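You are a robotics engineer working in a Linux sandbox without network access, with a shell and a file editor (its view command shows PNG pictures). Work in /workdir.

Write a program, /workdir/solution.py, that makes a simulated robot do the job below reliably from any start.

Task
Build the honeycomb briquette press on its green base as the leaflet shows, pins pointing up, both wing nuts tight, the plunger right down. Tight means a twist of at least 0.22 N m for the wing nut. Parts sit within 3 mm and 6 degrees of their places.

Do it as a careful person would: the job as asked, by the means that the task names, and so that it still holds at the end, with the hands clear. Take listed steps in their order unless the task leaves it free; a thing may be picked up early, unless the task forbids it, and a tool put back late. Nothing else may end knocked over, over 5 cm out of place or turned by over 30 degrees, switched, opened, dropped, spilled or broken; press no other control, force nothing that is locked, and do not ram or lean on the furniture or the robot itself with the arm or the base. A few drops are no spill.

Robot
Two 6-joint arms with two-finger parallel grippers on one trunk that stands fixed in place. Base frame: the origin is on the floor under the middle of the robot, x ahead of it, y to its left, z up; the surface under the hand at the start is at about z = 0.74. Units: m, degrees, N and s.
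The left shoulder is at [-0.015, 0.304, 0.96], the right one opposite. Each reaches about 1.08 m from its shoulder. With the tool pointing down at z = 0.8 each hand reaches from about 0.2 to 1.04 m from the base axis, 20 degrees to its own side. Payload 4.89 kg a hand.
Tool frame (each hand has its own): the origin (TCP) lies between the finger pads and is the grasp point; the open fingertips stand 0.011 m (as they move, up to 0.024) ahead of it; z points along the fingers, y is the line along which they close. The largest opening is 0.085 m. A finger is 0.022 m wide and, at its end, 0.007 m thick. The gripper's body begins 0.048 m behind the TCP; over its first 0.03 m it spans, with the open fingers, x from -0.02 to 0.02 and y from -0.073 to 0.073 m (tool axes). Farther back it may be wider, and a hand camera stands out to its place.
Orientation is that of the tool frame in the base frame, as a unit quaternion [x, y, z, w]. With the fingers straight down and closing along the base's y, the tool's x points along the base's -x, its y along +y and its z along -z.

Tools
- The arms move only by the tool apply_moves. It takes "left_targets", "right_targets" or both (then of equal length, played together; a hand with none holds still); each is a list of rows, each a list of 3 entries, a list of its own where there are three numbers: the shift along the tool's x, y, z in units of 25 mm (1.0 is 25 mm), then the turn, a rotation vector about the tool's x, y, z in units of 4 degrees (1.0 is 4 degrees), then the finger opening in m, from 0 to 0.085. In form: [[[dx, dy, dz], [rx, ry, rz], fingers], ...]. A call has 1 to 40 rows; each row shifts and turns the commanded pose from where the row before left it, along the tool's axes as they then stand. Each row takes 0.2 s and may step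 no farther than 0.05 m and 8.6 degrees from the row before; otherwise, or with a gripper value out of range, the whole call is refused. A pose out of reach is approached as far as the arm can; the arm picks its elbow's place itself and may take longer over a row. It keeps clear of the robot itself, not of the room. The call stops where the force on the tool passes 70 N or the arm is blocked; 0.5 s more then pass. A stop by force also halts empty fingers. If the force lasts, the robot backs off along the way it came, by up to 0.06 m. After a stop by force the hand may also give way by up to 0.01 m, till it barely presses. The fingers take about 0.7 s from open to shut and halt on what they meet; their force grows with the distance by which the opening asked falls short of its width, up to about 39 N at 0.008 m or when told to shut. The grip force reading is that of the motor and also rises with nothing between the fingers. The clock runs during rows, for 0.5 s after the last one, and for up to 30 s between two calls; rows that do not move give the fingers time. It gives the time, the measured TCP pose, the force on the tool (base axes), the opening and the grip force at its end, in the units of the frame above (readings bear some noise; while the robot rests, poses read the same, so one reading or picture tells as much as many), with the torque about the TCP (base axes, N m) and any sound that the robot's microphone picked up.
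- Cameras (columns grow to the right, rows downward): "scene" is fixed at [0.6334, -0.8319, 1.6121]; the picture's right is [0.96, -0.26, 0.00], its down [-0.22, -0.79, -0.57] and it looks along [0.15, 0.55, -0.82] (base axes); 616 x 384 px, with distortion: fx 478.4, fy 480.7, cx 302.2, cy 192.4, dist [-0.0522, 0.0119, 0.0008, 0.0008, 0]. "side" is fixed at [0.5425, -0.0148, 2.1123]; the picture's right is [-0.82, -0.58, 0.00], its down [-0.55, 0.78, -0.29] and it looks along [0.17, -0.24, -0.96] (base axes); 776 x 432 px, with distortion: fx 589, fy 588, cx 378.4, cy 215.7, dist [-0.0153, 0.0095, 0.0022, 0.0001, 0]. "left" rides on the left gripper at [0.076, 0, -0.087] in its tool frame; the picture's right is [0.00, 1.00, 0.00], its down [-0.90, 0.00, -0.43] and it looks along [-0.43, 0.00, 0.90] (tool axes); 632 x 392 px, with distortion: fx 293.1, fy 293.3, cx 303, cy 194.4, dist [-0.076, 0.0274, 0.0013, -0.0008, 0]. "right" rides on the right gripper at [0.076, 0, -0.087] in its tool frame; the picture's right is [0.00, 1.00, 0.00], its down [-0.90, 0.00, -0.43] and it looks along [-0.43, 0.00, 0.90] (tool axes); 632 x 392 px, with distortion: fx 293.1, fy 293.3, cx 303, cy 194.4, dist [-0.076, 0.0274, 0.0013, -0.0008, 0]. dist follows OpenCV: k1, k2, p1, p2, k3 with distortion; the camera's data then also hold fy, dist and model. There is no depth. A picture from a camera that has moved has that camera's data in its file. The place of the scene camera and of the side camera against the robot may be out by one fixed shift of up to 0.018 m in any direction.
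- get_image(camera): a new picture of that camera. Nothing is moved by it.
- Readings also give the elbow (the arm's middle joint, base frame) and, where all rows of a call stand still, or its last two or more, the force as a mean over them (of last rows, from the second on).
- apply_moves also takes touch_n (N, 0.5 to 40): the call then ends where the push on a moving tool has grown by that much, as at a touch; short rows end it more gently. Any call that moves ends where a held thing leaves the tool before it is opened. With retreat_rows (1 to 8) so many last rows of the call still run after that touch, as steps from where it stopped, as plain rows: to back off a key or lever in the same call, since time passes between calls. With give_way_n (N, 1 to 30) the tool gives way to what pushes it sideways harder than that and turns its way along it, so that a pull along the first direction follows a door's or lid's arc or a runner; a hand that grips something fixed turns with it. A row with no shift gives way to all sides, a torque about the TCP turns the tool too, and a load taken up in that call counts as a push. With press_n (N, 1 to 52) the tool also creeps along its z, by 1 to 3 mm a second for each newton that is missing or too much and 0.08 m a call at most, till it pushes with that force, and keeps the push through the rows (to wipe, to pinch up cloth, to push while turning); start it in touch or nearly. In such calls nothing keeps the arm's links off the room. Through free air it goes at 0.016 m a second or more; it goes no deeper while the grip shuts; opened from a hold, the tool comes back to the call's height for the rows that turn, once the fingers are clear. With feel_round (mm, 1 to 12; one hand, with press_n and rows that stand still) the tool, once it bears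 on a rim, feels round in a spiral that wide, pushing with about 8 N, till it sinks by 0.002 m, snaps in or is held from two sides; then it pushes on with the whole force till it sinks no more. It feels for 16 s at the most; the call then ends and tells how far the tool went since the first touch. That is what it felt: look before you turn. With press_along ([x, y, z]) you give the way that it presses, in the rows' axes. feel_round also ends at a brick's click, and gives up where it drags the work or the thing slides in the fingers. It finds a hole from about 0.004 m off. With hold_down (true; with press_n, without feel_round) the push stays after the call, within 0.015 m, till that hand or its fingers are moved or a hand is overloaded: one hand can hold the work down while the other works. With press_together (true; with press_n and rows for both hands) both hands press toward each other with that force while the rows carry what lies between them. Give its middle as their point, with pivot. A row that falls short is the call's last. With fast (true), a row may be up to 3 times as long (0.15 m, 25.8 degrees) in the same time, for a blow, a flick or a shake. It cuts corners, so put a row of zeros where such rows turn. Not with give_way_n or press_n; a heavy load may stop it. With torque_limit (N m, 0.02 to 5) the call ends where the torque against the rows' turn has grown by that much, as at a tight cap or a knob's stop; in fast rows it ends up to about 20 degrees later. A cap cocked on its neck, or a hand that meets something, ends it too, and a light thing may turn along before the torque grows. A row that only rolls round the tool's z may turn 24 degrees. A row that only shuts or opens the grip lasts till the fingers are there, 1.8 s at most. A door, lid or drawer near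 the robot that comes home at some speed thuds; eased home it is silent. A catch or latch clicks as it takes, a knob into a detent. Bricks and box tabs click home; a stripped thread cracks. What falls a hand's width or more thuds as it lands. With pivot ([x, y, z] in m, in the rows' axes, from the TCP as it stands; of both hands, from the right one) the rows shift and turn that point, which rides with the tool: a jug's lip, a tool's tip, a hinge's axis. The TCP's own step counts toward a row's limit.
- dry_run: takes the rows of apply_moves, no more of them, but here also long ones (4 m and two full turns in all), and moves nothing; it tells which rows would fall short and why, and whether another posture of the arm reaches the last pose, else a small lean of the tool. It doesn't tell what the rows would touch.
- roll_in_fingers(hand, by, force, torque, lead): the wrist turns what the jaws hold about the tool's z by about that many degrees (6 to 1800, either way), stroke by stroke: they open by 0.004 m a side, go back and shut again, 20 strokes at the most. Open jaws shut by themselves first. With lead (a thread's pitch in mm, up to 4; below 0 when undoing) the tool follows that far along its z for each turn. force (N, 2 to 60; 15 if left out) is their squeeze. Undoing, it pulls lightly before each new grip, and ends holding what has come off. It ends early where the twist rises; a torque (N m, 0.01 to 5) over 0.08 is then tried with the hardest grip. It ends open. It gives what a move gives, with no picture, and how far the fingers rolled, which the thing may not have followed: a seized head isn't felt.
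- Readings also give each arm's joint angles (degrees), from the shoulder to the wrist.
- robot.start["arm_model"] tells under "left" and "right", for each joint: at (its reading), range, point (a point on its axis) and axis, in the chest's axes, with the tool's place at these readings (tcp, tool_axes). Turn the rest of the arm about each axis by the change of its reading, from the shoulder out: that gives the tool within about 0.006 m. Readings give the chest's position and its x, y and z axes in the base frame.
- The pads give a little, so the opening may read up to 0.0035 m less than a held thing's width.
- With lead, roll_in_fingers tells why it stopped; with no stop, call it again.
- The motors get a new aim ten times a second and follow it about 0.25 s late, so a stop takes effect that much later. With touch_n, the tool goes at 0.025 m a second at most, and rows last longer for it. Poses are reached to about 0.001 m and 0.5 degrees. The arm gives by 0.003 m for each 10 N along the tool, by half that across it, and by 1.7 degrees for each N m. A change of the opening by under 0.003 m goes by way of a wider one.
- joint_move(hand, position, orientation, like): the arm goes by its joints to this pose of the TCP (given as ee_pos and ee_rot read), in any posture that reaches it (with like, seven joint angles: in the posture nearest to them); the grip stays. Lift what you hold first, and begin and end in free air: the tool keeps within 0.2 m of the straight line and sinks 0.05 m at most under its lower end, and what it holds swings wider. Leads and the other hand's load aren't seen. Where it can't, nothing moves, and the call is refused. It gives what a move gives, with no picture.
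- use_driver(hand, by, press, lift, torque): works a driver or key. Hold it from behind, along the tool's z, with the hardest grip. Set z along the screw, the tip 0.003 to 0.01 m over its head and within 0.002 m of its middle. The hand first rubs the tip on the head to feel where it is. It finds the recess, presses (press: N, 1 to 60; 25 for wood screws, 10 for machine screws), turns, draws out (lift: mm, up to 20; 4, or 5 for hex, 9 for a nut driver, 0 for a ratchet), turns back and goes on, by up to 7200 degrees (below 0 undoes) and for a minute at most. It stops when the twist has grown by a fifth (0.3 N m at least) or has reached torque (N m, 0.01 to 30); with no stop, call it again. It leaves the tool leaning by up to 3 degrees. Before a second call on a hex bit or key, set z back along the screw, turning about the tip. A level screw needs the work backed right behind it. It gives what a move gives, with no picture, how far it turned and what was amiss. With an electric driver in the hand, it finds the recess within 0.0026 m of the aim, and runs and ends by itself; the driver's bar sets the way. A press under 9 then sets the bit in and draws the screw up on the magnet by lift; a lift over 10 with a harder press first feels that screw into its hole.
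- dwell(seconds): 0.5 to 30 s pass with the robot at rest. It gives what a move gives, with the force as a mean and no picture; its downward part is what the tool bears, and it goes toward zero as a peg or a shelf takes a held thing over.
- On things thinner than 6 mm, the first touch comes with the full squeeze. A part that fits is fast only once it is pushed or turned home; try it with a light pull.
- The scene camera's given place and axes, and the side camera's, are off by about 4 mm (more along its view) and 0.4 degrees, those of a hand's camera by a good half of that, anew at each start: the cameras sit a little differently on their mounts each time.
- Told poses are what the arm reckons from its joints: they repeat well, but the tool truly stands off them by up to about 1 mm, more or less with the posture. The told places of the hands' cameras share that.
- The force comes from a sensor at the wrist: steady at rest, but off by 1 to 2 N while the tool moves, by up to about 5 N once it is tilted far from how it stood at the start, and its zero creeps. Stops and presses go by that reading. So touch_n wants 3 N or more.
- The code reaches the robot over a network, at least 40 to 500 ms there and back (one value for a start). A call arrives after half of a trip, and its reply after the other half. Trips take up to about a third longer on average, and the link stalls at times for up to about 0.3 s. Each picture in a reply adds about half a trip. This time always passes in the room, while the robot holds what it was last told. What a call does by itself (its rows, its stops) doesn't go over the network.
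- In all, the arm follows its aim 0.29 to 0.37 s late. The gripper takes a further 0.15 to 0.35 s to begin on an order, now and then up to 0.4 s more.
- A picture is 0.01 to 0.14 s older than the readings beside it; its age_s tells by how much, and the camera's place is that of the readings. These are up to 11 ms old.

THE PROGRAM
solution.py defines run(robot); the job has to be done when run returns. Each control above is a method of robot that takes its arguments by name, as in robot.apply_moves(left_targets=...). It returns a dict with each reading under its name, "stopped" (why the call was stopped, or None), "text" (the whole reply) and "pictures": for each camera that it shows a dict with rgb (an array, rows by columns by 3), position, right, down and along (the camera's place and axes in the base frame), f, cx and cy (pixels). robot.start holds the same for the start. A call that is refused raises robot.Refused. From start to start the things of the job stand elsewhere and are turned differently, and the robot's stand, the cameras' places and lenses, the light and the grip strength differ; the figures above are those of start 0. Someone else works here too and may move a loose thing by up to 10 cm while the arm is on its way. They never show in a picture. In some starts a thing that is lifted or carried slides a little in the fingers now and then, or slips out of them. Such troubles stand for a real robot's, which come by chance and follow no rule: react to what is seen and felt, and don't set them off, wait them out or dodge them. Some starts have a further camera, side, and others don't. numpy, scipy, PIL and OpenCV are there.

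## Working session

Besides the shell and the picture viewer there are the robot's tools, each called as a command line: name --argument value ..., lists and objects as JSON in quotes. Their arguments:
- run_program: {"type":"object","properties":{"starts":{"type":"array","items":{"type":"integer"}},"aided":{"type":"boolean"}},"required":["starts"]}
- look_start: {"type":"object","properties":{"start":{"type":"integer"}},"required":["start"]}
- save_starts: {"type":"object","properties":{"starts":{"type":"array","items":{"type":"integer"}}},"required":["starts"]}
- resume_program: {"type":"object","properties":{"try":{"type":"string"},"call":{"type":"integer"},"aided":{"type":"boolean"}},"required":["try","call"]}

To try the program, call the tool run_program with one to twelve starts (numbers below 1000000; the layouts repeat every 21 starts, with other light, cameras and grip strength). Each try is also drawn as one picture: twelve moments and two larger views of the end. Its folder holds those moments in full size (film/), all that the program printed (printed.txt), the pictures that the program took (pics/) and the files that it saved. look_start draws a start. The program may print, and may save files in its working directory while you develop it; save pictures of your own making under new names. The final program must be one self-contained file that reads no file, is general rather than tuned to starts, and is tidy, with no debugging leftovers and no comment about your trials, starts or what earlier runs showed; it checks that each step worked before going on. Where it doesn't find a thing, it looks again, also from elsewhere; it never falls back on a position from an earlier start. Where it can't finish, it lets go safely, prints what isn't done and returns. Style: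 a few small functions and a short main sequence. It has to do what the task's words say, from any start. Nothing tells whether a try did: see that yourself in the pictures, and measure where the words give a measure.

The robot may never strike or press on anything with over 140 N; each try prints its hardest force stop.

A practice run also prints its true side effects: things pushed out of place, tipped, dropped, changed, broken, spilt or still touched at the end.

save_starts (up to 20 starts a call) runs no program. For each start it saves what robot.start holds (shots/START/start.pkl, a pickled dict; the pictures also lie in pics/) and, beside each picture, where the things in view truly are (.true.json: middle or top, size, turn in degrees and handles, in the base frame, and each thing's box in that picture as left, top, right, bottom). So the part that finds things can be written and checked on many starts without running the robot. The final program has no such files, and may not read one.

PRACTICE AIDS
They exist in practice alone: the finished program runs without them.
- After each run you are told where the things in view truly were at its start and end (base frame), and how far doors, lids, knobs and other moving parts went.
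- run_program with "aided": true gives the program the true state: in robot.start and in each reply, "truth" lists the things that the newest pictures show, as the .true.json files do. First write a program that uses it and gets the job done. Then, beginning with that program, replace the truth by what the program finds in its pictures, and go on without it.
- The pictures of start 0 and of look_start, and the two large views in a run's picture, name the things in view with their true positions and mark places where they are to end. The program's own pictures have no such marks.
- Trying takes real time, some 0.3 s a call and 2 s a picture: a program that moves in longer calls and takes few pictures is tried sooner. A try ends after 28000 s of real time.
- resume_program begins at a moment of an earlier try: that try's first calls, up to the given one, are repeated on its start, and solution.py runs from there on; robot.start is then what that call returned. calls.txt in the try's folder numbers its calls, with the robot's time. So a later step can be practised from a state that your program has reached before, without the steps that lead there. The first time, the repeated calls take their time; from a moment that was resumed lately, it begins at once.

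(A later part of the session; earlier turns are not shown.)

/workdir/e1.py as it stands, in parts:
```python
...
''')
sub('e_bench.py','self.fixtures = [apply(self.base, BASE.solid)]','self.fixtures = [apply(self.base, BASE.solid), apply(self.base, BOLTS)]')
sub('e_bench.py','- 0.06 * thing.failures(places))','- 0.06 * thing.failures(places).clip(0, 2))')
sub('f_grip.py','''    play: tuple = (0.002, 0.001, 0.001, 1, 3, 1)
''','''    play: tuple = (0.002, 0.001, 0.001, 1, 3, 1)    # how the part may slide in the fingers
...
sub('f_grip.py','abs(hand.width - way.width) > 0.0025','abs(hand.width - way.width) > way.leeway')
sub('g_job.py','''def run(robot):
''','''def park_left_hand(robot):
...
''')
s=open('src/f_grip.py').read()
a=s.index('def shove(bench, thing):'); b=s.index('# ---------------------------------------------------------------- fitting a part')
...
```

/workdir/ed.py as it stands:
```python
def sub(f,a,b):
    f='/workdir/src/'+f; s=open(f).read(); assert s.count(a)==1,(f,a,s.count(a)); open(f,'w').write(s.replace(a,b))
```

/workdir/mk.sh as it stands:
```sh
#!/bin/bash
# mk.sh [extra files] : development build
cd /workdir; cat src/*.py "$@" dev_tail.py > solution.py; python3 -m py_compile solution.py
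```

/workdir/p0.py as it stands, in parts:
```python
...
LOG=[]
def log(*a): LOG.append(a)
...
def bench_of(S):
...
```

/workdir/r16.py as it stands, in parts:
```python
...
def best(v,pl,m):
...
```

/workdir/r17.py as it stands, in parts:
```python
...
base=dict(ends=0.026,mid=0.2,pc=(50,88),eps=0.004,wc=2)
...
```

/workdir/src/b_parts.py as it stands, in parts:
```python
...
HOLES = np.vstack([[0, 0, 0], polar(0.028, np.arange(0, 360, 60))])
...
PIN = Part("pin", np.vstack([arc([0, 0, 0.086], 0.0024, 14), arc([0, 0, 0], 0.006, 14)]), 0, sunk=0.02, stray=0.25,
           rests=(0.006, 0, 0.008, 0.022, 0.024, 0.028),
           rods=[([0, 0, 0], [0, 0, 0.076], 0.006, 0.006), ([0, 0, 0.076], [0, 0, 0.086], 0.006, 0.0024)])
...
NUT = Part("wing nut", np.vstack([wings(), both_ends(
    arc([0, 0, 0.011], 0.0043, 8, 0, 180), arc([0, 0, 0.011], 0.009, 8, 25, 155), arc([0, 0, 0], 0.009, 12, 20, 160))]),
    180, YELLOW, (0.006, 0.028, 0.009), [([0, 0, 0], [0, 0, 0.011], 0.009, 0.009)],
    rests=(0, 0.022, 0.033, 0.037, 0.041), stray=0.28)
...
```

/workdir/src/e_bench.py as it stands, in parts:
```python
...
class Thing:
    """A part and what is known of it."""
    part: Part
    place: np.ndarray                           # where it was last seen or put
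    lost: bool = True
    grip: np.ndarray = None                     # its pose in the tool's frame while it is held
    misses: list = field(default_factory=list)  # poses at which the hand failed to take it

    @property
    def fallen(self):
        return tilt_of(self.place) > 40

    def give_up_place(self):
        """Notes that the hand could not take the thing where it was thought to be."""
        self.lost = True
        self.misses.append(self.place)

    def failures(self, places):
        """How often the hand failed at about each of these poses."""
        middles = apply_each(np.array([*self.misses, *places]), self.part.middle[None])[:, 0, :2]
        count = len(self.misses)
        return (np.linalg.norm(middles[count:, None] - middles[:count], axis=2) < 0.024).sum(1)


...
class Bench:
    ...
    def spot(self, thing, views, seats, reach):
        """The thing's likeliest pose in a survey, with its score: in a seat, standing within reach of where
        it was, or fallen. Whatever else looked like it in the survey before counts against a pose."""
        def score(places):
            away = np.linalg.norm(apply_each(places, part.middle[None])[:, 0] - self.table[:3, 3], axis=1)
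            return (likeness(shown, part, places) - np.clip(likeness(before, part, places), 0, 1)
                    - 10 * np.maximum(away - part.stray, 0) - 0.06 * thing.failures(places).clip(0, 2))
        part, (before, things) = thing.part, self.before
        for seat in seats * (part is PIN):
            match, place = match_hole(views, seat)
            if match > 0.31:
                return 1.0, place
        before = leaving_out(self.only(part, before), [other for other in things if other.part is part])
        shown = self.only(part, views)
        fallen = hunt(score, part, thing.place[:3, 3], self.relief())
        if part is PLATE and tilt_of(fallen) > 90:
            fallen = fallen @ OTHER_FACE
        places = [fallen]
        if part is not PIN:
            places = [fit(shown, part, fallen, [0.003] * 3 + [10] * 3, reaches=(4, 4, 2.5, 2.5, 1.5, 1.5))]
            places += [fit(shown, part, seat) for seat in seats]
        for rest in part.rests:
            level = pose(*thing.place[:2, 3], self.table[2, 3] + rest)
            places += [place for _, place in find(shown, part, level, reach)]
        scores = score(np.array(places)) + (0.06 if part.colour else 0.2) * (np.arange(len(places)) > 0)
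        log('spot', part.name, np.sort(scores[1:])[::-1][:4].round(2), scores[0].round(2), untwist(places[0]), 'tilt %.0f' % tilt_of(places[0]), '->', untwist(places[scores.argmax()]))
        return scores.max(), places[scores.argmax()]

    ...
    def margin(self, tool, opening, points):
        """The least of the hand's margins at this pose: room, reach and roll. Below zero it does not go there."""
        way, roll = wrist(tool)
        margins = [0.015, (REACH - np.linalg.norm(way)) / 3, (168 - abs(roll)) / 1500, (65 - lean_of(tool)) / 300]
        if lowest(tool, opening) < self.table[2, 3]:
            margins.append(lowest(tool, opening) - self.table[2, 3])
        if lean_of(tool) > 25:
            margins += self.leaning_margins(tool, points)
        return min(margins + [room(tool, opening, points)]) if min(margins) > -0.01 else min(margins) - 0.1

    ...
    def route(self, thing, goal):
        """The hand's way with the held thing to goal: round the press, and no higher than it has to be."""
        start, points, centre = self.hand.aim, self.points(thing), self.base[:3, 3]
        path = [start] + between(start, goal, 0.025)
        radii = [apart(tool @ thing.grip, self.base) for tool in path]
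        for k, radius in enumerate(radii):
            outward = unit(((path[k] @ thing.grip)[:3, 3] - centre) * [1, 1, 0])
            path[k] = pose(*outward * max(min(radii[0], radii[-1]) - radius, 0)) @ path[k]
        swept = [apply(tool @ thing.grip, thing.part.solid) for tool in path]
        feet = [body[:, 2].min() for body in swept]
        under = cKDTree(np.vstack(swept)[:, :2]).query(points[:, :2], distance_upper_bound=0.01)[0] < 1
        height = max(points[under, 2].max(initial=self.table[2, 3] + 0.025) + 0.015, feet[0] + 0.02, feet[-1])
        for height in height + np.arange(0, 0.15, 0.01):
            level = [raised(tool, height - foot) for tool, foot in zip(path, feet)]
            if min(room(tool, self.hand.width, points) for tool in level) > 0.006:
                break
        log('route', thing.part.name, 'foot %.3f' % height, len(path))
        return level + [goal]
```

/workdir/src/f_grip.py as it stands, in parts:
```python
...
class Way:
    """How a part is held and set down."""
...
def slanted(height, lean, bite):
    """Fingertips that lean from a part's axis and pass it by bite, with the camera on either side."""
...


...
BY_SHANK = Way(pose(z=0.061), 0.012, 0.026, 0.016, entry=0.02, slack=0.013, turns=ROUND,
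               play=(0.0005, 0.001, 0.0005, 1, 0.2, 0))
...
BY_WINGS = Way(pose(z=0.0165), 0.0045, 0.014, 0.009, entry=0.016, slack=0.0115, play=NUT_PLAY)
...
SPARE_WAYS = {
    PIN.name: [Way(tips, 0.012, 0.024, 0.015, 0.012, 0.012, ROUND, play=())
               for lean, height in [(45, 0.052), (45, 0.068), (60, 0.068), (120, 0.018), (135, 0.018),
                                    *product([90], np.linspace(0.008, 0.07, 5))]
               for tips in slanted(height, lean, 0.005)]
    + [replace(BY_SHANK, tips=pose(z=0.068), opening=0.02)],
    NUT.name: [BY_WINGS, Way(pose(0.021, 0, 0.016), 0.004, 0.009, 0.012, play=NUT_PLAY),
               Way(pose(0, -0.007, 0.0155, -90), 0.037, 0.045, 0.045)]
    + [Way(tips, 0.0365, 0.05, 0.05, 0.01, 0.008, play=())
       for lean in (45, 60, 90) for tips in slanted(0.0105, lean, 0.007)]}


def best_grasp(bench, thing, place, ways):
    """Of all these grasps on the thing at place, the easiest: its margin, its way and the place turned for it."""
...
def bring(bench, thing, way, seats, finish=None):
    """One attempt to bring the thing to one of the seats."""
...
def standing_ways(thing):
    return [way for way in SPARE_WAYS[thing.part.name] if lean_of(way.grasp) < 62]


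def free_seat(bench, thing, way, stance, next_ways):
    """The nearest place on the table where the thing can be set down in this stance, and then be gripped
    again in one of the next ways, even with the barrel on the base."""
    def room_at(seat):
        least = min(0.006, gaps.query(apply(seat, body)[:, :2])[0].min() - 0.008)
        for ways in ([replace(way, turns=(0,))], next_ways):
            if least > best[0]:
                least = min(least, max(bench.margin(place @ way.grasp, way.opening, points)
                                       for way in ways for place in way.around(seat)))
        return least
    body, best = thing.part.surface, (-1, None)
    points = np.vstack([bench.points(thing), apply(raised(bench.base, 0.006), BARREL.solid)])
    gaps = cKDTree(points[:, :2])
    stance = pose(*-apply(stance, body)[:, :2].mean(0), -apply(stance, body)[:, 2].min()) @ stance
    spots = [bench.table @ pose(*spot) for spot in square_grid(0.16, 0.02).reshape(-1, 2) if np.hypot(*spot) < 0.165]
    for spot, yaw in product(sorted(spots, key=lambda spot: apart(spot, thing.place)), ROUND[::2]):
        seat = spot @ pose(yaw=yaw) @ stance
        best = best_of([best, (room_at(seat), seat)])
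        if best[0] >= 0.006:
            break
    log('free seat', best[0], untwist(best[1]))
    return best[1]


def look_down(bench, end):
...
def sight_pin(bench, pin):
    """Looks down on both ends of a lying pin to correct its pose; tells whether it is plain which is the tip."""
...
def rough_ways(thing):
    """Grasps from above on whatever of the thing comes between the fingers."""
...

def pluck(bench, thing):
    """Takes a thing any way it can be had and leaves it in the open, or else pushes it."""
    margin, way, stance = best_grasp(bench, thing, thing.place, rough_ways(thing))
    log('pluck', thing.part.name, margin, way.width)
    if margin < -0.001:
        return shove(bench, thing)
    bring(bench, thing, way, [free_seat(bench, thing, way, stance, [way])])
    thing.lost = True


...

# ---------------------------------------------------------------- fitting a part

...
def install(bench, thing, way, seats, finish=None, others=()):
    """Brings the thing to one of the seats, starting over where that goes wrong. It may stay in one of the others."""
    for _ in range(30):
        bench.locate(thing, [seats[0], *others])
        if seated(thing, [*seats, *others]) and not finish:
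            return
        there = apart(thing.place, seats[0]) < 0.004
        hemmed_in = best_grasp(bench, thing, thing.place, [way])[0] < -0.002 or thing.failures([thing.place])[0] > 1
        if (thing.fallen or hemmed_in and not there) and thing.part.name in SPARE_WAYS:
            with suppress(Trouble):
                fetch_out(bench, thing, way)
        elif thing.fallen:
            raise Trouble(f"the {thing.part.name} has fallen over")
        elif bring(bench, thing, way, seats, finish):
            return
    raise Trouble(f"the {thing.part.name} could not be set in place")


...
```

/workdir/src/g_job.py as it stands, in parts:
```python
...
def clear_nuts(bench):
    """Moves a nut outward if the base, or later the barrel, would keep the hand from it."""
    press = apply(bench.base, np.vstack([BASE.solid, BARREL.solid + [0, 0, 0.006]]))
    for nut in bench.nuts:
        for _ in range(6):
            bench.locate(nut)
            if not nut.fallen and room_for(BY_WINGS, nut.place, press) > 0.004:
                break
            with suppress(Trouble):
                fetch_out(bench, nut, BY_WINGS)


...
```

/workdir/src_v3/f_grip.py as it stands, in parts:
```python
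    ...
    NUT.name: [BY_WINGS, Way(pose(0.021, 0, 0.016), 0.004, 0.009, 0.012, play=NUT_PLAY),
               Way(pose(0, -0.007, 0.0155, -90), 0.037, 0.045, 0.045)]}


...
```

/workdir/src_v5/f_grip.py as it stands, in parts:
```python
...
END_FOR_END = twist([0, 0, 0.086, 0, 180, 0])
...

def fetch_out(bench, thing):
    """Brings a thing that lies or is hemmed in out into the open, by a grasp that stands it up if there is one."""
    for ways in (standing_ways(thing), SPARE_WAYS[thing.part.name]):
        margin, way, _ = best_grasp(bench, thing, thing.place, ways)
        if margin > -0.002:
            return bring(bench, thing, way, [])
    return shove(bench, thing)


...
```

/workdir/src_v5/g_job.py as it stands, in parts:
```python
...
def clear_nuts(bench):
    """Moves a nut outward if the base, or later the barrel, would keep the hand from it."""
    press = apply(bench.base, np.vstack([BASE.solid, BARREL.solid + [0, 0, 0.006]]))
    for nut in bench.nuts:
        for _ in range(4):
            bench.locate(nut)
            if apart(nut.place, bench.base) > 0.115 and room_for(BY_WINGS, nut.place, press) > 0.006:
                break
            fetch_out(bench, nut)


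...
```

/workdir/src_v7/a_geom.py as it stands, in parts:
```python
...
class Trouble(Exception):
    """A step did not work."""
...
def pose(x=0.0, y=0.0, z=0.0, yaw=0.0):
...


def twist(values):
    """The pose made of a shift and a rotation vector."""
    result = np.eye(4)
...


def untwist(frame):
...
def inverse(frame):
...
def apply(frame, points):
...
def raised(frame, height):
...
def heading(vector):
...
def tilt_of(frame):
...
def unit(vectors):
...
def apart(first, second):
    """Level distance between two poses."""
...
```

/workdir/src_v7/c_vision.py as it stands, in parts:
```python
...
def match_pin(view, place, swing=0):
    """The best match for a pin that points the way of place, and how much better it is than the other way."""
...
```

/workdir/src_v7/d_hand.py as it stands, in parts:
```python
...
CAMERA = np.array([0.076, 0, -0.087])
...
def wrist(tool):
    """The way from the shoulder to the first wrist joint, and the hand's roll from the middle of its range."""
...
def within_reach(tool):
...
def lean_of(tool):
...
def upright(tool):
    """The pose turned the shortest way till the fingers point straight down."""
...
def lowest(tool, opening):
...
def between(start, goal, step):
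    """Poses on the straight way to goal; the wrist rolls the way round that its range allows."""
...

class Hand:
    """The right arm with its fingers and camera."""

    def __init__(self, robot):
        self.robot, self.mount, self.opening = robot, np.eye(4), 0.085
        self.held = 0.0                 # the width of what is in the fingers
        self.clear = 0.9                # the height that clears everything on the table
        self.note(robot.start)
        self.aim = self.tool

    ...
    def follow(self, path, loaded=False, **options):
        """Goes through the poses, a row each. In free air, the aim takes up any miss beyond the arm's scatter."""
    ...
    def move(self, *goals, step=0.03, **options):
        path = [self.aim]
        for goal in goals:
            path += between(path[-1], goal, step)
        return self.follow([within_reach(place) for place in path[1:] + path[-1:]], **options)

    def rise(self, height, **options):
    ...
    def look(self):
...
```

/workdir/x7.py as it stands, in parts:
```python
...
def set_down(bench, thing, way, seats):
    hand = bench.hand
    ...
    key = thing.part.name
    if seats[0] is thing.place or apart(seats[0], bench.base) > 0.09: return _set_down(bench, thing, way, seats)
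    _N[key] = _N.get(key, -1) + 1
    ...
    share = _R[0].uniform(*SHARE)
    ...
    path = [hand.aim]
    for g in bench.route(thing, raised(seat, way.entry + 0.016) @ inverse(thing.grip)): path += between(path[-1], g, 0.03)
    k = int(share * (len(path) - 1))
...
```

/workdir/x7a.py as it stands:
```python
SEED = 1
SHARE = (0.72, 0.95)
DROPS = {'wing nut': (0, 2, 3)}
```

```bash
cd /workdir && cp -r src src_v8 && python3 - <<'E'
from ed import sub
sub('d_hand.py','''class Hand:
''','''def through(goals, step):
    """Poses on the way from the first of the goals through all the others."""
    return [place for start, goal in zip(goals, goals[1:]) for place in between(start, goal, step)]


class Hand:
''')
sub('d_hand.py','''        path = [self.aim]
        for goal in goals:
            path += between(path[-1], goal, step)
        return self.follow([within_reach(place) for place in path[1:] + path[-1:]], **options)
''','''        path = through([self.aim, *goals], step)
        return self.follow([within_reach(place) for place in path + path[-1:]], **options)
''')
sub('e_bench.py','''        start, points, centre = self.hand.aim, self.points(thing), self.base[:3, 3]
        path = [start] + between(start, goal, 0.025)
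        radii = [apart(tool @ thing.grip, self.base) for tool in path]
        for k, radius in enumerate(radii):
            outward = unit(((path[k] @ thing.grip)[:3, 3] - centre) * [1, 1, 0])
            path[k] = pose(*outward * max(min(radii[0], radii[-1]) - radius, 0)) @ path[k]
''','''        def kept_out(tool):
            outward = (tool @ thing.grip - self.base)[:3, 3] * [1, 1, 0]
            return pose(*unit(outward) * max(radius - np.linalg.norm(outward), 0)) @ tool
        start, points = self.hand.aim, self.points(thing)
        radius = min(apart(tool @ thing.grip, self.base) for tool in (start, goal))
        path = [*[upright(tool) for tool in (start, goal) if lean_of(tool) > 30], goal]
        for _ in range(3):
            path = through([start, *map(kept_out, path[:-1]), goal], 0.025)
        path = [start] + path
''')
sub('e_bench.py','''        scores = score(np.array(places)) + (0.06 if part.colour else 0.2) * (np.arange(len(places)) > 0)
''','''        bonus = 0.2 if part is PIN else 0.06 if tilt_of(places[0]) < 40 else 0.02
        scores = score(np.array(places)) + bonus * (np.arange(len(places)) > 0)
''')
sub('f_grip.py','''               Way(pose(0, -0.007, 0.0155, -90), 0.037, 0.045, 0.045)]
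    + [Way(tips, 0.0365, 0.05, 0.05, 0.01, 0.008, play=())
       for lean in (45, 60, 90) for tips in slanted(0.0105, lean, 0.007)]}
''','''               Way(pose(0, -0.007, 0.0155, -90), 0.037, 0.045, 0.045)]}
''')
sub('f_grip.py','''    return [way for way in SPARE_WAYS[thing.part.name] if lean_of(way.grasp) < 62]
''','''    """Grasps to stand the thing up with. A fallen nut need only come so near upright that it drops onto its foot."""
    if thing.part is NUT and thing.fallen:
        tilt = tilt_of(thing.place)
        tips = slanted(0.012, min(tilt, 93), np.interp(tilt, (95, 118), (0.007, 0.002)))[CAM]
        return [Way(tips, 0.0365, 0.048, 0.05, 0.012, 0.012, play=(), leeway=0.025)]
    return [way for way in SPARE_WAYS[thing.part.name] if lean_of(way.grasp) < 62]


def tipped(way, angle):
    """The held part's stance when it is tipped by this angle so that the hand leans less."""
    return min((twist([0, 0, 0, sign * angle, 0, 0]) for sign in (1, -1)), key=lambda at: lean_of(at @ way.grasp))
''')
sub('f_grip.py','''    log('free seat', best[0], untwist(best[1]))
''','''    log('free seat', best[0], untwist(best[1]))
    if best[0] < -0.002:
        raise Trouble("there is no room to set it down")
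''')
s=open('src/f_grip.py').read()
a=s.index('def pluck(bench, thing):'); b=s.index('# ---------------------------------------------------------------- fitting a part')
s=s[:a]+'''def fitting_way(bench, thing, ways):
    margin, way, _ = best_grasp(bench, thing, thing.place, ways)
    log('fitting', thing.part.name, '%.4f %.4f' % (margin, way.width))
    if margin < -0.0015:
        raise Trouble("there is no room for the hand")
    return way


def stand_up(bench, thing):
    """Stands the thing where its usual grasp fits."""
    way, lying = fitting_way(bench, thing, standing_ways(thing)), thing.fallen
    short = max(lean_of(way.grasp) - 60, 0)
    next_way = BY_SHANK if thing.part is PIN else way if lying else BY_WINGS
    if bring(bench, thing, way, [free_seat(bench, thing, way, tipped(way, short), [next_way])]):
        if thing.doubtful and match_pin(bench.hand.look(), thing.place)[2] < -0.01:
            thing.place = thing.place @ END_FOR_END
        thing.lost = lying and thing.part is NUT


def lay_out(bench, thing):
    """Lays the thing in the open, where it can be stood up."""
    way = fitting_way(bench, thing, SPARE_WAYS[PIN.name] if thing.part is PIN else rough_ways(thing))
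    stance = tipped(way, 90) if thing.part is PIN else thing.place
    next_ways = [replace(standing, turns=(0, 180)) for standing in standing_ways(thing)]
    bring(bench, thing, way, [free_seat(bench, thing, way, stance, next_ways)])
    thing.lost |= thing.part is NUT


def fetch_out(bench, thing):
    """One step toward having a pin or nut stand free: the first remedy for which there is room,
    and a rougher one where the finer ones have failed."""
    thing.doubtful = thing.part is PIN and 50 < tilt_of(thing.place) < 130 and not sight_pin(bench, thing)
    if thing.lost:
        return
    if thing.fallen:
        thing.place = thing.place @ pose(yaw=heading(thing.place[2]) + 90)     # so that the fingers close level
    for remedy in (stand_up, lay_out, shove)[max(thing.failures([thing.place])[0] % 4 - 1, 0):]:
        with suppress(Trouble):
            return remedy(bench, thing)


'''+s[b:]
open('src/f_grip.py','w').write(s)
sub('f_grip.py','fetch_out(bench, thing, way)','fetch_out(bench, thing)')
sub('g_job.py','fetch_out(bench, nut, BY_WINGS)','fetch_out(bench, nut)')
sub('e_bench.py','''    grip: np.ndarray = None ''','''    doubtful: bool = False                      # of a lying pin: which end is its tip
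    grip: np.ndarray = None ''')
E
cat > s4.py <<'E'
exec(open('p0.py').read())
for k in (0,1):
    g=Way(slanted(0.012,60,0.007)[k],0.0365,0.048,0.05).grasp; print(k,apply(g,CAMERA),lowest(g,0.05))
E
python3 s4.py
```

```text
0 [0.    0.055 0.133] 0.0034484739183563533
1 [0.    0.131 0.001] -0.020795689610761448
```

```bash
cd /workdir && sed -i 's/(0.007, 0.002)))\[CAM\]/(0.007, 0.002)))[0]/' src/f_grip.py && cat > s5.py <<'E'
exec(open('p0.py').read())
rng=np.random.default_rng(1)
R=[]
def bring(b,n,way,seats): R.append(('P' if way.turns==(0,) else 'S',seats[0],way)); return False
def shove(b,n): R.append(('-',None,None))
for S in map(int,sys.argv[1:]):
    b=bench_of(S); b.barrel.place=raised(b.base,0.006)
    for p,h in zip(b.pins,HOLES): p.place=b.base@pose(*h[:2],-0.014)
    n=b.nuts[0]; tree=cKDTree(b.points(n)[:,:2]); res=[]
    while len(res)<10:
        tilt=(90,118)[len(res)%2]
        P=b.table@pose(rng.uniform(-0.17,0.17),rng.uniform(-0.19,0.1),0,rng.uniform(0,360))@twist([0,0,0,tilt,0,0])
        P=raised(P,b.table[2,3]-apply(P,NUT.surface)[:,2].min())
        if tree.query(apply(P,NUT.surface)[:,:2])[0].min()<0.002: continue
        s='%d:'%tilt; t=time.time(); n.place=P
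        for k in range(3):
            n.lost=False; fetch_out(b,n); s+=R[-1][0]
            if R[-1][0]!='P': break
            n.place=R[-1][1]
        res.append(s+'(%.0fmm %.0fs)'%(1e3*LOG[-1][1] if LOG[-1][0]=='free seat' else -99,time.time()-t))
        if s[-1]=='S': res[-1]+=str((inverse(b.base)@R[-1][1])[:2,3].round(2))+'%.0f'%lean_of(R[-1][1]@R[-1][2].grasp)
    print(S,' '.join(res))
E
(OMP_NUM_THREADS=1 timeout 500 python3 s5.py 2 > o1.txt 2>&1 & OMP_NUM_THREADS=1 timeout 500 python3 s5.py 10 > o2.txt 2>&1; wait); cat o1.txt o2.txt
```

```text
2 90:PPP(6mm 9s) 118:PS(-1mm 5s)[-0.16  0.05]60 90:PPP(6mm 9s) 118:PS(-1mm 7s)[-0.16  0.05]60 90:PPP(6mm 15s) 118:S(-1mm 2s)[-0.16  0.05]60 90:PPP(6mm 7s) 118:S(-1mm 2s)[-0.16  0.05]60 90:PPP(6mm 14s) 118:PS(-1mm 6s)[-0.16  0.05]60
10 90:S(6mm 1s)[-0.12  0.1 ]60 118:PS(5mm 6s)[-0.14  0.09]60 90:S(6mm 3s)[-0.12  0.1 ]60 118:PS(5mm 5s)[-0.14  0.09]60 90:S(6mm 1s)[-0.12  0.1 ]60 118:PS(5mm 4s)[-0.14  0.09]60 90:S(6mm 4s)[-0.12  0.1 ]60 118:S(5mm 3s)[-0.14  0.09]60 90:S(6mm 4s)[-0.12  0.1 ]60 118:PS(5mm 6s)[-0.14  0.09]60
```

```bash
cd /workdir && cat > s6.py <<'E'
exec(open('p0.py').read())
for S in range(0,20):
    b=bench_of(S); b.barrel.place=raised(b.base,0.006)
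    for p,h in zip(b.pins,HOLES): p.place=b.base@pose(*h[:2],-0.014)
    n=b.nuts[0]; out=[]
    for lean in (60,56,52,48):
        way=Way(slanted(0.012,95,0.002)[0], 0.0365, 0.048, 0.05, 0.012, 0.012, play=(), leeway=0.025)
        try: s=free_seat(b,n,way,tipped(way,95-lean),[way]); r='%s y%4.0f'%((inverse(b.base)@s)[:2,3].round(2),heading(-(inverse(b.base)@s@way.grasp)[:3,2]))
        except Trouble: r='-'
        out.append('%d: %.0f %s'%(lean,1e3*LOG[-1][1],r))
    print(S,b.base[0,3].round(3),' | '.join(out))
E
OMP_NUM_THREADS=1 timeout 550 python3 s6.py
```

```text
0 0.813 60: -1 [-0.16  0.05] y  60 | 56: 1 [-0.16  0.05] y  60 | 52: 3 [-0.16  0.05] y  60 | 48: 6 [-0.16  0.03] y  60
1 0.849 60: 6 [-0.13  0.1 ] y-150 | 56: 6 [-0.14  0.09] y  90 | 52: 6 [-0.14  0.09] y  90 | 48: 6 [-0.14  0.09] y  90
2 0.813 60: -1 [-0.16  0.05] y  60 | 56: 1 [-0.16  0.05] y  60 | 52: 4 [0.1  0.13] y 120 | 48: 6 [-0.16  0.03] y  60
3 0.813 60: 5 [-0.14  0.09] y  60 | 56: 6 [-0.14  0.09] y  90 | 52: 6 [-0.14  0.09] y  90 | 48: 6 [0.   0.11] y  90
4 0.813 60: 0 [-0.13  0.08] y-150 | 56: 5 [-0.14  0.07] y  90 | 52: 5 [-0.14  0.07] y  90 | 48: 6 [-0.15  0.08] y-150
5 0.849 60: 6 [-0.13  0.1 ] y-150 | 56: 6 [-0.14  0.09] y  90 | 52: 6 [-0.14  0.09] y  90 | 48: 6 [-0.14  0.09] y  90
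6 0.849 60: 6 [-0.13  0.1 ] y-150 | 56: 6 [-0.08  0.11] y  90 | 52: 6 [-0.04  0.11] y  90 | 48: 6 [-0.02  0.11] y  90
7 0.813 60: 0 [-0.13  0.08] y-150 | 56: 1 [-0.16  0.05] y  60 | 52: 4 [-0.14  0.07] y  90 | 48: 6 [-0.15  0.08] y-150
8 0.778 60: 5 [-0.14  0.09] y  60 | 56: 6 [-0.14  0.09] y  60 | 52: 6 [-0.06  0.11] y  90 | 48: 6 [-0.06  0.11] y  90
9 0.813 60: 0 [-0.13  0.08] y-150 | 56: 1 [-0.16  0.05] y  60 | 52: 4 [-0.14  0.07] y-120 | 48: 6 [-0.15  0.08] y-150
10 0.813 60: 5 [-0.14  0.09] y  60 | 56: 6 [-0.06  0.11] y  90 | 52: 6 [-0.02  0.11] y  90 | 48: 6 [0.   0.11] y  90
11 0.778 60: 5 [-0.14  0.09] y  60 | 56: 6 [-0.14  0.09] y  60 | 52: 6 [-0.13  0.1 ] y-150 | 48: 6 [-0.1   0.11] y  90
12 0.813 60: 5 [-0.14  0.09] y  60 | 56: 6 [-0.13  0.1 ] y-150 | 52: 6 [-0.1   0.11] y  60 | 48: 6 [-0.1   0.11] y  60
13 0.813 60: 5 [-0.14  0.09] y  60 | 56: 6 [-0.14  0.09] y  90 | 52: 6 [-0.14  0.09] y  90 | 48: 6 [-0.1   0.11] y  60
14 0.813 60: 1 [-0.14  0.09] y  60 | 56: 5 [-0.14  0.07] y  90 | 52: 6 [-0.14  0.09] y  60 | 48: 6 [-0.15  0.08] y-150
15 0.813 60: 5 [-0.12  0.11] y  60 | 56: 6 [-0.1   0.11] y  60 | 52: 6 [-0.08  0.11] y  60 | 48: 6 [-0.08  0.11] y  60
16 0.849 60: 6 [-0.13  0.1 ] y-150 | 56: 6 [-0.13  0.1 ] y-150 | 52: 6 [-0.13  0.1 ] y-150 | 48: 6 [-0.13  0.1 ] y-150
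17 0.813 60: 5 [-0.12  0.11] y  60 | 56: 6 [-0.1   0.11] y  60 | 52: 6 [-0.08  0.11] y  60 | 48: 6 [-0.08  0.11] y  60
18 0.813 60: 5 [-0.14  0.09] y  60 | 56: 6 [-0.14  0.09] y  90 | 52: 6 [-0.02  0.11] y  90 | 48: 6 [0.   0.11] y  90
19 0.813 60: 5 [-0.14  0.09] y  60 | 56: 6 [-0.06  0.11] y  90 | 52: 6 [-0.02  0.11] y  90 | 48: 6 [-0.02  0.11] y  90
```

```bash
cd /workdir && python3 - <<'E'
from ed import sub
sub('f_grip.py','min(tilt, 93)','min(tilt, 93)') 
sub('f_grip.py','short = max(lean_of(way.grasp) - 60, 0)','short = max(lean_of(way.grasp) - 56, 0) * (thing.part is NUT)')
sub('e_bench.py','if lean_of(tool) > 25:','if lean_of(tool) > 27:')
E
sed -n '/^# ---.*what has fallen/,/^def press_down/p' src/f_grip.py; (OMP_NUM_THREADS=1 timeout 500 python3 s5.py 2 > o1.txt 2>&1 & OMP_NUM_THREADS=1 timeout 500 python3 s5.py 10 > o2.txt 2>&1; wait); cat o1.txt o2.txt
```

```text
# ---------------------------------------------------------------- what has fallen or is hemmed in

def standing_ways(thing):
    """Grasps to stand the thing up with. A fallen nut need only come so near upright that it drops onto its foot."""
    if thing.part is NUT and thing.fallen:
        tilt = tilt_of(thing.place)
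        tips = slanted(0.012, min(tilt, 93), np.interp(tilt, (95, 118), (0.007, 0.002)))[0]
        return [Way(tips, 0.0365, 0.048, 0.05, 0.012, 0.012, play=(), leeway=0.025)]
    return [way for way in SPARE_WAYS[thing.part.name] if lean_of(way.grasp) < 62]


def tipped(way, angle):
    """The held part's stance when it is tipped by this angle so that the hand leans less."""
    return min((twist([0, 0, 0, sign * angle, 0, 0]) for sign in (1, -1)), key=lambda at: lean_of(at @ way.grasp))


def free_seat(bench, thing, way, stance, next_ways):
    """The nearest place on the table where the thing can be set down in this stance, and then be gripped
    again in one of the next ways, even with the barrel on the base."""
    def room_at(seat):
        least = min(0.006, gaps.query(apply(seat, body)[:, :2])[0].min() - 0.008)
        for ways in ([replace(way, turns=(0,))], next_ways):
            if least > best[0]:
                least = min(least, max(bench.margin(place @ way.grasp, way.opening, points)
                                       for way in ways for place in way.around(seat)))
        return least
    body, best = thing.part.surface, (-1, None)
    points = np.vstack([bench.points(thing), apply(raised(bench.base, 0.006), BARREL.solid)])
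    gaps = cKDTree(points[:, :2])
    stance = pose(*-apply(stance, body)[:, :2].mean(0), -apply(stance, body)[:, 2].min()) @ stance
    spots = [bench.table @ pose(*spot) for spot in square_grid(0.16, 0.02).reshape(-1, 2) if np.hypot(*spot) < 0.165]
    for spot, yaw in product(sorted(spots, key=lambda spot: apart(spot, thing.place)), ROUND[::2]):
        seat = spot @ pose(yaw=yaw) @ stance
        best = best_of([best, (room_at(seat), seat)])
        if best[0] >= 0.006:
            break
    log('free seat', best[0], untwist(best[1]))
    if best[0] < -0.002:
        raise Trouble("there is no room to set it down")
    return best[1]


def look_down(bench, end):
    """A picture from right above the end of a lying pin, as near as there is room."""
    points = bench.points(None)
    for height, turn in product(np.arange(0.04, 0.2, 0.015), (0, -90, 90)):
        tool = within_reach(pose(*end[:3, 3], heading(end[:3, 2]) + turn) @ pose(0.066, 0, height) @ DOWN)
        if bench.margin(tool, 0.06, points) > -1e-4 and room(tool, 0.06, points) > 0.008:
            break
    bench.hand.opening = 0.06
    bench.hand.travel(tool)
    return bench.hand.look()


def sight_pin(bench, pin):
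    """Looks down on both ends of a lying pin to correct its pose; tells whether it is plain which is the tip."""
    scores, lead = [], 0
    for end in (END_FOR_END, np.eye(4)):
        score, place, better = match_pin(look_down(bench, pin.place @ end), pin.place, 6)
        log('sight %.2f %+.3f' % (score, better), mm(inverse(pin.place) @ place))
        scores, lead = scores + [score], lead + better
        if score > 0.25:
            pin.place = place
    if max(scores) < 0.13:
        pin.give_up_place()
    if lead < 0:
        pin.place = pin.place @ END_FOR_END
    return abs(lead) > 0.05 and min(scores) > 0.25


def shove(bench, thing):
    """Pushes a thing that no grasp fits toward the open with shut fingers."""
    hand, points, body = bench.hand, bench.points(thing), apply(thing.place, thing.part.surface)
    foot = body[:, 2].min()
    gaps = cKDTree(points[points[:, 2] > foot + 0.004, :2])
    options = []
    for bearing in heading(thing.place[:3, 2]) + np.array(ROUND):
        frame = pose(*body[:, :2].mean(0), foot + 0.002 + fingertip(0), bearing)
        rear = apply(inverse(frame), body)[:, 0].min()
        ahead = [gaps.query((body + step * frame[:3, 0])[:, :2])[0] for step in (0.015, 0.03, 0.05)]
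        gain = ahead[-1].clip(0, 0.02).mean() - max(apart(frame @ pose(0.03), bench.base) - 0.15, 0) / 3
        for side, yaw in product((-0.007, 0, 0.007), (-90, 90)):
            path = [frame @ pose(rear + step, side, 0, yaw) @ DOWN for step in (-0.02, 0, 0.02, 0.042)]
            margin = min([bench.margin(tool, 0, points) for tool in path] + [np.min(ahead)])
            options.append((10 * min(margin, 0.001) + gain - abs(side) / 10, margin, path))
    _, margin, path = best_of(options)
    log('shove', thing.part.name, margin, untwist(path[0]), untwist(path[-1]))
    thing.give_up_place()
    if margin < -0.005:
        return
    hand.opening = 0
    hand.travel(raised(path[0], 0.03))
    if hand.move(path[0], step=0.004, touch_n=6):
        hand.move(path[-1], step=0.004, touch_n=6)
    hand.go(raised(hand.aim, 0.05))


def rough_ways(thing):
    """Grasps from above on whatever of the thing comes between the fingers."""
    body, middle = apply(thing.place, thing.part.surface), apply(thing.place, thing.part.middle)
    for yaw, side, depth in product(ROUND, (-0.007, 0, 0.007), (0.004, 0.007)):
        tips = pose(*middle, yaw) @ pose(side, 0, -depth)
        x, y, _ = apply(inverse(tips), body).T
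        low, high = np.percentile(y[abs(x) < 0.013], (0, 100))
        yield Way(inverse(thing.place) @ tips @ pose(0, (low + high) / 2), high - low, high - low + 0.006,
                  high - low + 0.01, entry=0.012, slack=0.02, turns=(0,), play=(), leeway=high - low - 0.002)


def fitting_way(bench, thing, ways):
    margin, way, _ = best_grasp(bench, thing, thing.place, ways)
    log('fitting', thing.part.name, '%.4f %.4f' % (margin, way.width))
    if margin < -0.0015:
        raise Trouble("there is no room for the hand")
    return way


def stand_up(bench, thing):
    """Stands the thing where its usual grasp fits."""
    way, lying = fitting_way(bench, thing, standing_ways(thing)), thing.fallen
    short = max(lean_of(way.grasp) - 56, 0) * (thing.part is NUT)
    next_way = BY_SHANK if thing.part is PIN else way if lying else BY_WINGS
    if bring(bench, thing, way, [free_seat(bench, thing, way, tipped(way, short), [next_way])]):
        if thing.doubtful and match_pin(bench.hand.look(), thing.place)[2] < -0.01:
            thing.place = thing.place @ END_FOR_END
        thing.lost = lying and thing.part is NUT


def lay_out(bench, thing):
    """Lays the thing in the open, where it can be stood up."""
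    way = fitting_way(bench, thing, SPARE_WAYS[PIN.name] if thing.part is PIN else rough_ways(thing))
    stance = tipped(way, 90) if thing.part is PIN else thing.place
    next_ways = [replace(standing, turns=(0, 180)) for standing in standing_ways(thing)]
    bring(bench, thing, way, [free_seat(bench, thing, way, stance, next_ways)])
    thing.lost |= thing.part is NUT


def fetch_out(bench, thing):
    """One step toward having a pin or nut stand free: the first remedy for which there is room,
    and a rougher one where the finer ones have failed."""
    thing.doubtful = thing.part is PIN and 50 < tilt_of(thing.place) < 130 and not sight_pin(bench, thing)
    if thing.lost:
        return
    if thing.fallen:
        thing.place = thing.place @ pose(yaw=heading(thing.place[2]) + 90)     # so that the fingers close level
    for remedy in (stand_up, lay_out, shove)[max(thing.failures([thing.place])[0] % 4 - 1, 0):]:
        with suppress(Trouble):
            return remedy(bench, thing)


# ---------------------------------------------------------------- fitting a part

def seated(thing, seats):
    offs = [inverse(seat) @ thing.place for seat in seats]
    return any(np.linalg.norm(off[:3, 3]) < 0.003 and tilt_of(off) < 6
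               and (not thing.part.period or abs(wrap(yaw_of(off), thing.part.period)) < 6) for off in offs)


def install(bench, thing, way, seats, finish=None, others=()):
    """Brings the thing to one of the seats, starting over where that goes wrong. It may stay in one of the others."""
    for _ in range(30):
        bench.locate(thing, [seats[0], *others])
        if seated(thing, [*seats, *others]) and not finish:
            return
        there = apart(thing.place, seats[0]) < 0.004
        hemmed_in = best_grasp(bench, thing, thing.place, [way])[0] < -0.002 or thing.failures([thing.place])[0] > 1
        if (thing.fallen or hemmed_in and not there) and thing.part.name in SPARE_WAYS:
            with suppress(Trouble):
                fetch_out(bench, thing)
        elif thing.fallen:
            raise Trouble(f"the {thing.part.name} has fallen over")
        elif bring(bench, thing, way, seats, finish):
            return
    raise Trouble(f"the {thing.part.name} could not be set in place")


def press_down(bench, thing, spot):
2 90:S(-0mm 2s)[-0.16  0.05]56 118:PS(1mm 4s)[-0.16  0.05]56 90:PS(-0mm 3s)[-0.16  0.05]56 118:S(1mm 2s)[-0.16  0.05]56 90:S(-0mm 3s)[-0.16  0.05]56 118:S(1mm 2s)[-0.16  0.05]56 90:PS(-0mm 3s)[-0.16  0.05]56 118:S(1mm 2s)[-0.16  0.05]56 90:S(-0mm 3s)[-0.16  0.05]56 118:S(1mm 2s)[-0.16  0.05]56
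10 90:S(6mm 1s)[-0.14  0.09]56 118:PS(6mm 5s)[-0.04  0.11]56 90:S(6mm 2s)[-0.14  0.09]56 118:PS(6mm 4s)[-0.04  0.11]56 90:S(6mm 1s)[-0.14  0.09]56 118:PS(6mm 2s)[-0.14  0.09]56 90:S(6mm 3s)[-0.04  0.11]56 118:S(6mm 0s)[-0.14  0.09]56 90:S(6mm 2s)[-0.04  0.11]56 118:PS(6mm 3s)[-0.14  0.09]56
```

```bash
cd /workdir && sed -i 's/for g in bench.route(thing, raised(seat, way.entry + 0.016) @ inverse(thing.grip)): path += between(path\[-1\], g, 0.03)/path += through(path + bench.route(thing, raised(seat, way.entry + 0.016) @ inverse(thing.grip)), 0.03)/' x7.py && sed -i 's/if seats\[0\] is thing.place or apart(seats\[0\], bench.base) > 0.09:/if seats[0] is thing.place or apart(seats[0], bench.base) > 0.09 or seats[0][2, 3] < bench.table[2, 3] + 0.005:/' x7.py && ./mk.sh x7.py x7a.py && cat > s7.py <<'E'
exec(open('p0.py').read())
class H: width=0.004
b=bench_of(10); b.barrel.place=raised(b.base,0.006); b.hand=H(); n=b.nuts[0]
for p,h in zip(b.pins,HOLES): p.place=b.base@pose(*h[:2],-0.014)
way=Way(slanted(0.012,93,0.002)[0], 0.0365, 0.048, 0.05)
for a,g,w in [(b.table@pose(0.07,-0.075,0,30),b.table@pose(-0.09,0.09,0,100),BY_WINGS),(b.table@pose(0.13,0,0,30),b.base@pose(-0.088,0,0.04,100),BY_WINGS),(b.table@pose(0.1,-0.1,0.01,30)@tipped(way,118),b.table@pose(-0.14,0.09,0.03,20)@tipped(way,37),way),(b.table@pose(0.1,-0.1),b.base@pose(0,0,0.1,50),BY_WINGS)]:
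    n.grip=inverse(w.grasp); b.hand.aim=a@w.grasp
    P=b.route(n,g@w.grasp); print(LOG[-1]); print(np.array([[*(inverse(b.base)@t@n.grip)[:3,3],lean_of(t),wrist(t)[1]] for t in P])[::2].T.round(3))
E
python3 s7.py
```

```text
('route', 'wing nut', 'foot 0.803', 27)
[[  0.07    0.069   0.057   0.045   0.011  -0.024  -0.055  -0.086  -0.1    -0.097  -0.085  -0.075  -0.073  -0.09 ]
 [ -0.075  -0.076  -0.085  -0.092  -0.099  -0.1    -0.067  -0.035  -0.001   0.034   0.058   0.07    0.072   0.09 ]
 [  0.043   0.043   0.043   0.043   0.043   0.043   0.043   0.043   0.043   0.043   0.043   0.043   0.043   0.043]
 [  0.      0.      0.      0.      0.      0.      0.      0.      0.      0.      0.      0.      0.      0.   ]
 [ 81.226  95.333 110.358 112.81  116.054 118.686 119.645 120.687 120.636 119.315 118.81  125.266 138.982 153.22 ]]
('route', 'wing nut', 'foot 0.853', 24)
[[  0.13    0.088   0.088   0.088   0.088   0.061   0.012  -0.038  -0.088  -0.088  -0.088  -0.088  -0.088]
 [  0.      0.      0.      0.      0.      0.      0.      0.      0.      0.      0.      0.      0.   ]
 [  0.093   0.093   0.093   0.093   0.093   0.093   0.093   0.093   0.093   0.093   0.093   0.093   0.04 ]
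 [  0.      0.      0.      0.      0.      0.      0.      0.      0.      0.      0.      0.      0.   ]
 [ 74.802  90.886 104.886 112.761 114.511 116.913 119.989 123.337 126.985 128.735 136.61  150.61  157.61 ]]
('route', 'wing nut', 'foot 0.829', 40)
[[  0.1     0.096   0.085   0.061   0.017  -0.01   -0.036  -0.078  -0.111  -0.126  -0.136  -0.141  -0.137  -0.126  -0.118  -0.115  -0.148  -0.146  -0.143  -0.141
   -0.14 ]
 [ -0.1    -0.104  -0.113  -0.127  -0.14   -0.141  -0.137  -0.118  -0.087  -0.064  -0.037  -0.01    0.035   0.064   0.078   0.083   0.111   0.105   0.099   0.093
    0.09 ]
 [  0.083   0.081   0.08    0.079   0.079   0.079   0.079   0.079   0.079   0.079   0.079   0.079   0.079   0.078   0.078   0.077   0.076   0.076   0.076   0.075
    0.008]
 [ 25.     21.429  17.857  16.071  15.476  15.179  14.881  14.286  13.776  13.52   13.265  13.01   12.5    10.714   7.143   3.571   0.     16.     32.     48.
   56.   ]
 [172.6   171.377 170.665 171.425 173.759 175.003 176.129 177.672 178.503 178.593 178.285 177.558 175.357 172.569 169.694 167.544 166.948 165.779 165.659 167.102
  168.564]]
('route', 'wing nut', 'foot 0.860', 9)
[[  0.1     0.075   0.05    0.025   0.   ]
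 [ -0.1    -0.075  -0.05   -0.025   0.   ]
 [  0.1     0.1     0.1     0.1     0.1  ]
 [  0.      0.      0.      0.      0.   ]
 [ 50.725  63.463  76.221  89.003 101.812]]
```

run_program --starts '[29,30,31]'

```text
start 29: the program ran to its end; ended at 2737 s after 957 calls; force stops 0; side effects: none; picture: runs/025_start29/film.png
truly, at the start (base frame, m): lifting plate middle [0.839, -0.209, 0.757], turned -47.0 degrees; core pin middle [0.706, -0.206, 0.789], turned -130.0 degrees; core pin middle [0.686, -0.231, 0.789], turned -130.0 degrees; core pin middle [0.665, -0.255, 0.789], turned -130.0 degrees; core pin middle [0.645, -0.28, 0.789], turned -130.0 degrees; core pin middle [0.624, -0.304, 0.789], turned -130.0 degrees; core pin middle [0.604, -0.329, 0.789], turned -130.0 degrees; core pin middle [0.583, -0.354, 0.789], turned -130.0 degrees; red press barrel middle [0.575, -0.484, 0.775], turned -41.0 degrees; yellow filling collar middle [0.987, -0.408, 0.757], turned 143.0 degrees; black plunger middle [0.71, -0.613, 0.811], turned 114.0 degrees; wing nut middle [0.802, -0.512, 0.752], turned 76.0 degrees; wing nut middle [0.866, -0.529, 0.752], turned 25.0 degrees; red geared roller middle [0.374, -0.559, 0.769], turned -45.0 degrees; white geared roller middle [0.436, -0.606, 0.769], turned 135.0 degrees; roller cradle middle [0.405, -0.582, 0.746], turned -135.0 degrees
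truly, at the end (base frame, m): lifting plate middle [0.778, -0.41, 0.765], turned 45.0 degrees; core pin middle [0.751, -0.402, 0.791], turned 60.0 degrees; core pin middle [0.778, -0.41, 0.791], turned 166.0 degrees; core pin middle [0.798, -0.39, 0.791], turned 107.0 degrees; core pin middle [0.805, -0.417, 0.791], turned 166.0 degrees; core pin middle [0.785, -0.437, 0.791], turned 106.0 degrees; core pin middle [0.758, -0.429, 0.791], turned -13.0 degrees; core pin middle [0.771, -0.383, 0.791], turned 91.0 degrees; red press barrel middle [0.778, -0.41, 0.803], turned 45.0 degrees; yellow filling collar middle [0.987, -0.408, 0.757], turned 143.0 degrees; black plunger middle [0.711, -0.612, 0.811], turned 112.0 degrees; wing nut middle [0.84, -0.348, 0.785], turned -166.0 degrees; wing nut middle [0.737, -0.547, 0.748], turned 80.0 degrees; yellow guard plate middle [0.545, -0.679, 0.781], turned -135.0 degrees; yellow guard plate middle [0.509, -0.643, 0.781], turned -135.0 degrees; silver hopper middle [0.626, -0.76, 0.775], turned -135.0 degrees
wing nut: dropped on purpose
wing nut: dropped on purpose
wing nut: dropped on purpose
wing nut: the fingers met something
wing nut: the fingers met something
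wing nut: the fingers met something
wing nut: the fingers met something
wing nut: the fingers met something
wing nut: the fingers met something
wing nut: the fingers met something
wing nut: the fingers met something
wing nut: the fingers met something
Stopped: the wing nut cannot be picked up. Not fitted: wing nuts, collar, plunger.

start 30: the program ran to its end; ended at 2771 s after 942 calls; force stops 0; side effects: none; picture: runs/025_start30/film.png
truly, at the start (base frame, m): lifting plate middle [0.884, -0.176, 0.757], turned -45.0 degrees; core pin middle [0.757, -0.182, 0.789], turned -111.0 degrees; core pin middle [0.746, -0.212, 0.789], turned -111.0 degrees; core pin middle [0.734, -0.242, 0.789], turned -111.0 degrees; core pin middle [0.723, -0.271, 0.789], turned -111.0 degrees; core pin middle [0.711, -0.301, 0.789], turned -111.0 degrees; core pin middle [0.7, -0.331, 0.789], turned -111.0 degrees; core pin middle [0.688, -0.361, 0.789], turned -111.0 degrees; red press barrel middle [0.638, -0.454, 0.775], turned 139.0 degrees; yellow filling collar middle [1.03, -0.323, 0.757], turned -145.0 degrees; black plunger middle [0.802, -0.553, 0.811], turned 29.0 degrees; wing nut middle [0.943, -0.395, 0.752], turned -76.0 degrees; wing nut middle [0.846, -0.443, 0.752], turned -104.0 degrees; yellow guard plate middle [0.545, -0.608, 0.781], turned -135.0 degrees; yellow guard plate middle [0.58, -0.643, 0.781], turned -135.0 degrees; white geared roller middle [0.472, -0.57, 0.769], turned 135.0 degrees
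truly, at the end (base frame, m): lifting plate middle [0.813, -0.375, 0.765], turned -135.0 degrees; core pin middle [0.806, -0.347, 0.791], turned 134.0 degrees; core pin middle [0.786, -0.367, 0.791], turned 104.0 degrees; core pin middle [0.813, -0.374, 0.791], turned 165.0 degrees; core pin middle [0.833, -0.354, 0.791], turned 105.0 degrees; core pin middle [0.793, -0.394, 0.791], turned 165.0 degrees; core pin middle [0.821, -0.401, 0.791], turned 104.0 degrees; core pin middle [0.84, -0.382, 0.791], turned 15.0 degrees; red press barrel middle [0.813, -0.375, 0.803], turned -135.0 degrees; yellow filling collar middle [0.813, -0.375, 0.845], turned 112.0 degrees; black plunger middle [0.812, -0.375, 0.839], turned 45.0 degrees; wing nut middle [0.876, -0.312, 0.785], turned -163.0 degrees; wing nut middle [0.751, -0.437, 0.785], turned 9.0 degrees; pin block middle [0.721, -0.27, 0.752], turned -111.0 degrees; press leaflet middle [1.03, -0.615, 0.873], turned -136.0 degrees; plate rest middle [0.884, -0.176, 0.747], turned -135.0 degrees
wing nut: it slipped out of the fingers
wing nut: the fingers met something
wing nut: it slipped out of the fingers
wing nut: dropped on purpose
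wing nut: dropped on purpose
wing nut: dropped on purpose

start 31: the program ran to its end; ended at 1823 s after 632 calls; force stops 0; side effects: none; picture: runs/025_start31/film.png
truly, at the start (base frame, m): lifting plate middle [0.872, -0.188, 0.757], turned -40.0 degrees; core pin middle [0.723, -0.169, 0.789], turned -134.0 degrees; core pin middle [0.7, -0.192, 0.789], turned -134.0 degrees; core pin middle [0.678, -0.215, 0.789], turned -134.0 degrees; core pin middle [0.656, -0.238, 0.789], turned -134.0 degrees; core pin middle [0.634, -0.261, 0.789], turned -134.0 degrees; core pin middle [0.612, -0.284, 0.789], turned -134.0 degrees; core pin middle [0.59, -0.307, 0.789], turned -134.0 degrees; red press barrel middle [0.609, -0.462, 0.775], turned -46.0 degrees; yellow filling collar middle [1.043, -0.326, 0.757], turned -100.0 degrees; black plunger middle [0.759, -0.586, 0.811], turned -113.0 degrees; wing nut middle [0.902, -0.427, 0.752], turned -127.0 degrees; wing nut middle [0.88, -0.487, 0.752], turned -152.0 degrees; red geared roller middle [0.409, -0.523, 0.769], turned -45.0 degrees; white geared roller middle [0.472, -0.57, 0.769], turned 135.0 degrees; roller cradle middle [0.441, -0.546, 0.746], turned -135.0 degrees
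truly, at the end (base frame, m): lifting plate middle [0.814, -0.375, 0.765], turned 45.0 degrees; core pin middle [0.806, -0.347, 0.791], turned 104.0 degrees; core pin middle [0.813, -0.374, 0.791], turned 165.0 degrees; core pin middle [0.821, -0.402, 0.791], turned 106.0 degrees; core pin middle [0.84, -0.382, 0.791], turned 166.0 degrees; core pin middle [0.833, -0.355, 0.791], turned -74.0 degrees; core pin middle [0.793, -0.394, 0.791], turned -75.0 degrees; core pin middle [0.786, -0.368, 0.791], turned 15.0 degrees; red press barrel middle [0.813, -0.375, 0.803], turned 45.0 degrees; yellow filling collar middle [0.814, -0.375, 0.845], turned 170.0 degrees; black plunger middle [0.812, -0.375, 0.839], turned -135.0 degrees; wing nut middle [0.876, -0.312, 0.785], turned 17.0 degrees; wing nut middle [0.751, -0.437, 0.785], turned -169.0 degrees; plate rest middle [0.872, -0.188, 0.747], turned -130.0 degrees; press leaflet middle [1.046, -0.607, 0.873], turned -135.0 degrees; pin block middle [0.656, -0.238, 0.752], turned -134.0 degrees
wing nut: dropped on purpose
wing nut: dropped on purpose
wing nut: dropped on purpose
wing nut: it slipped out of the fingers
```

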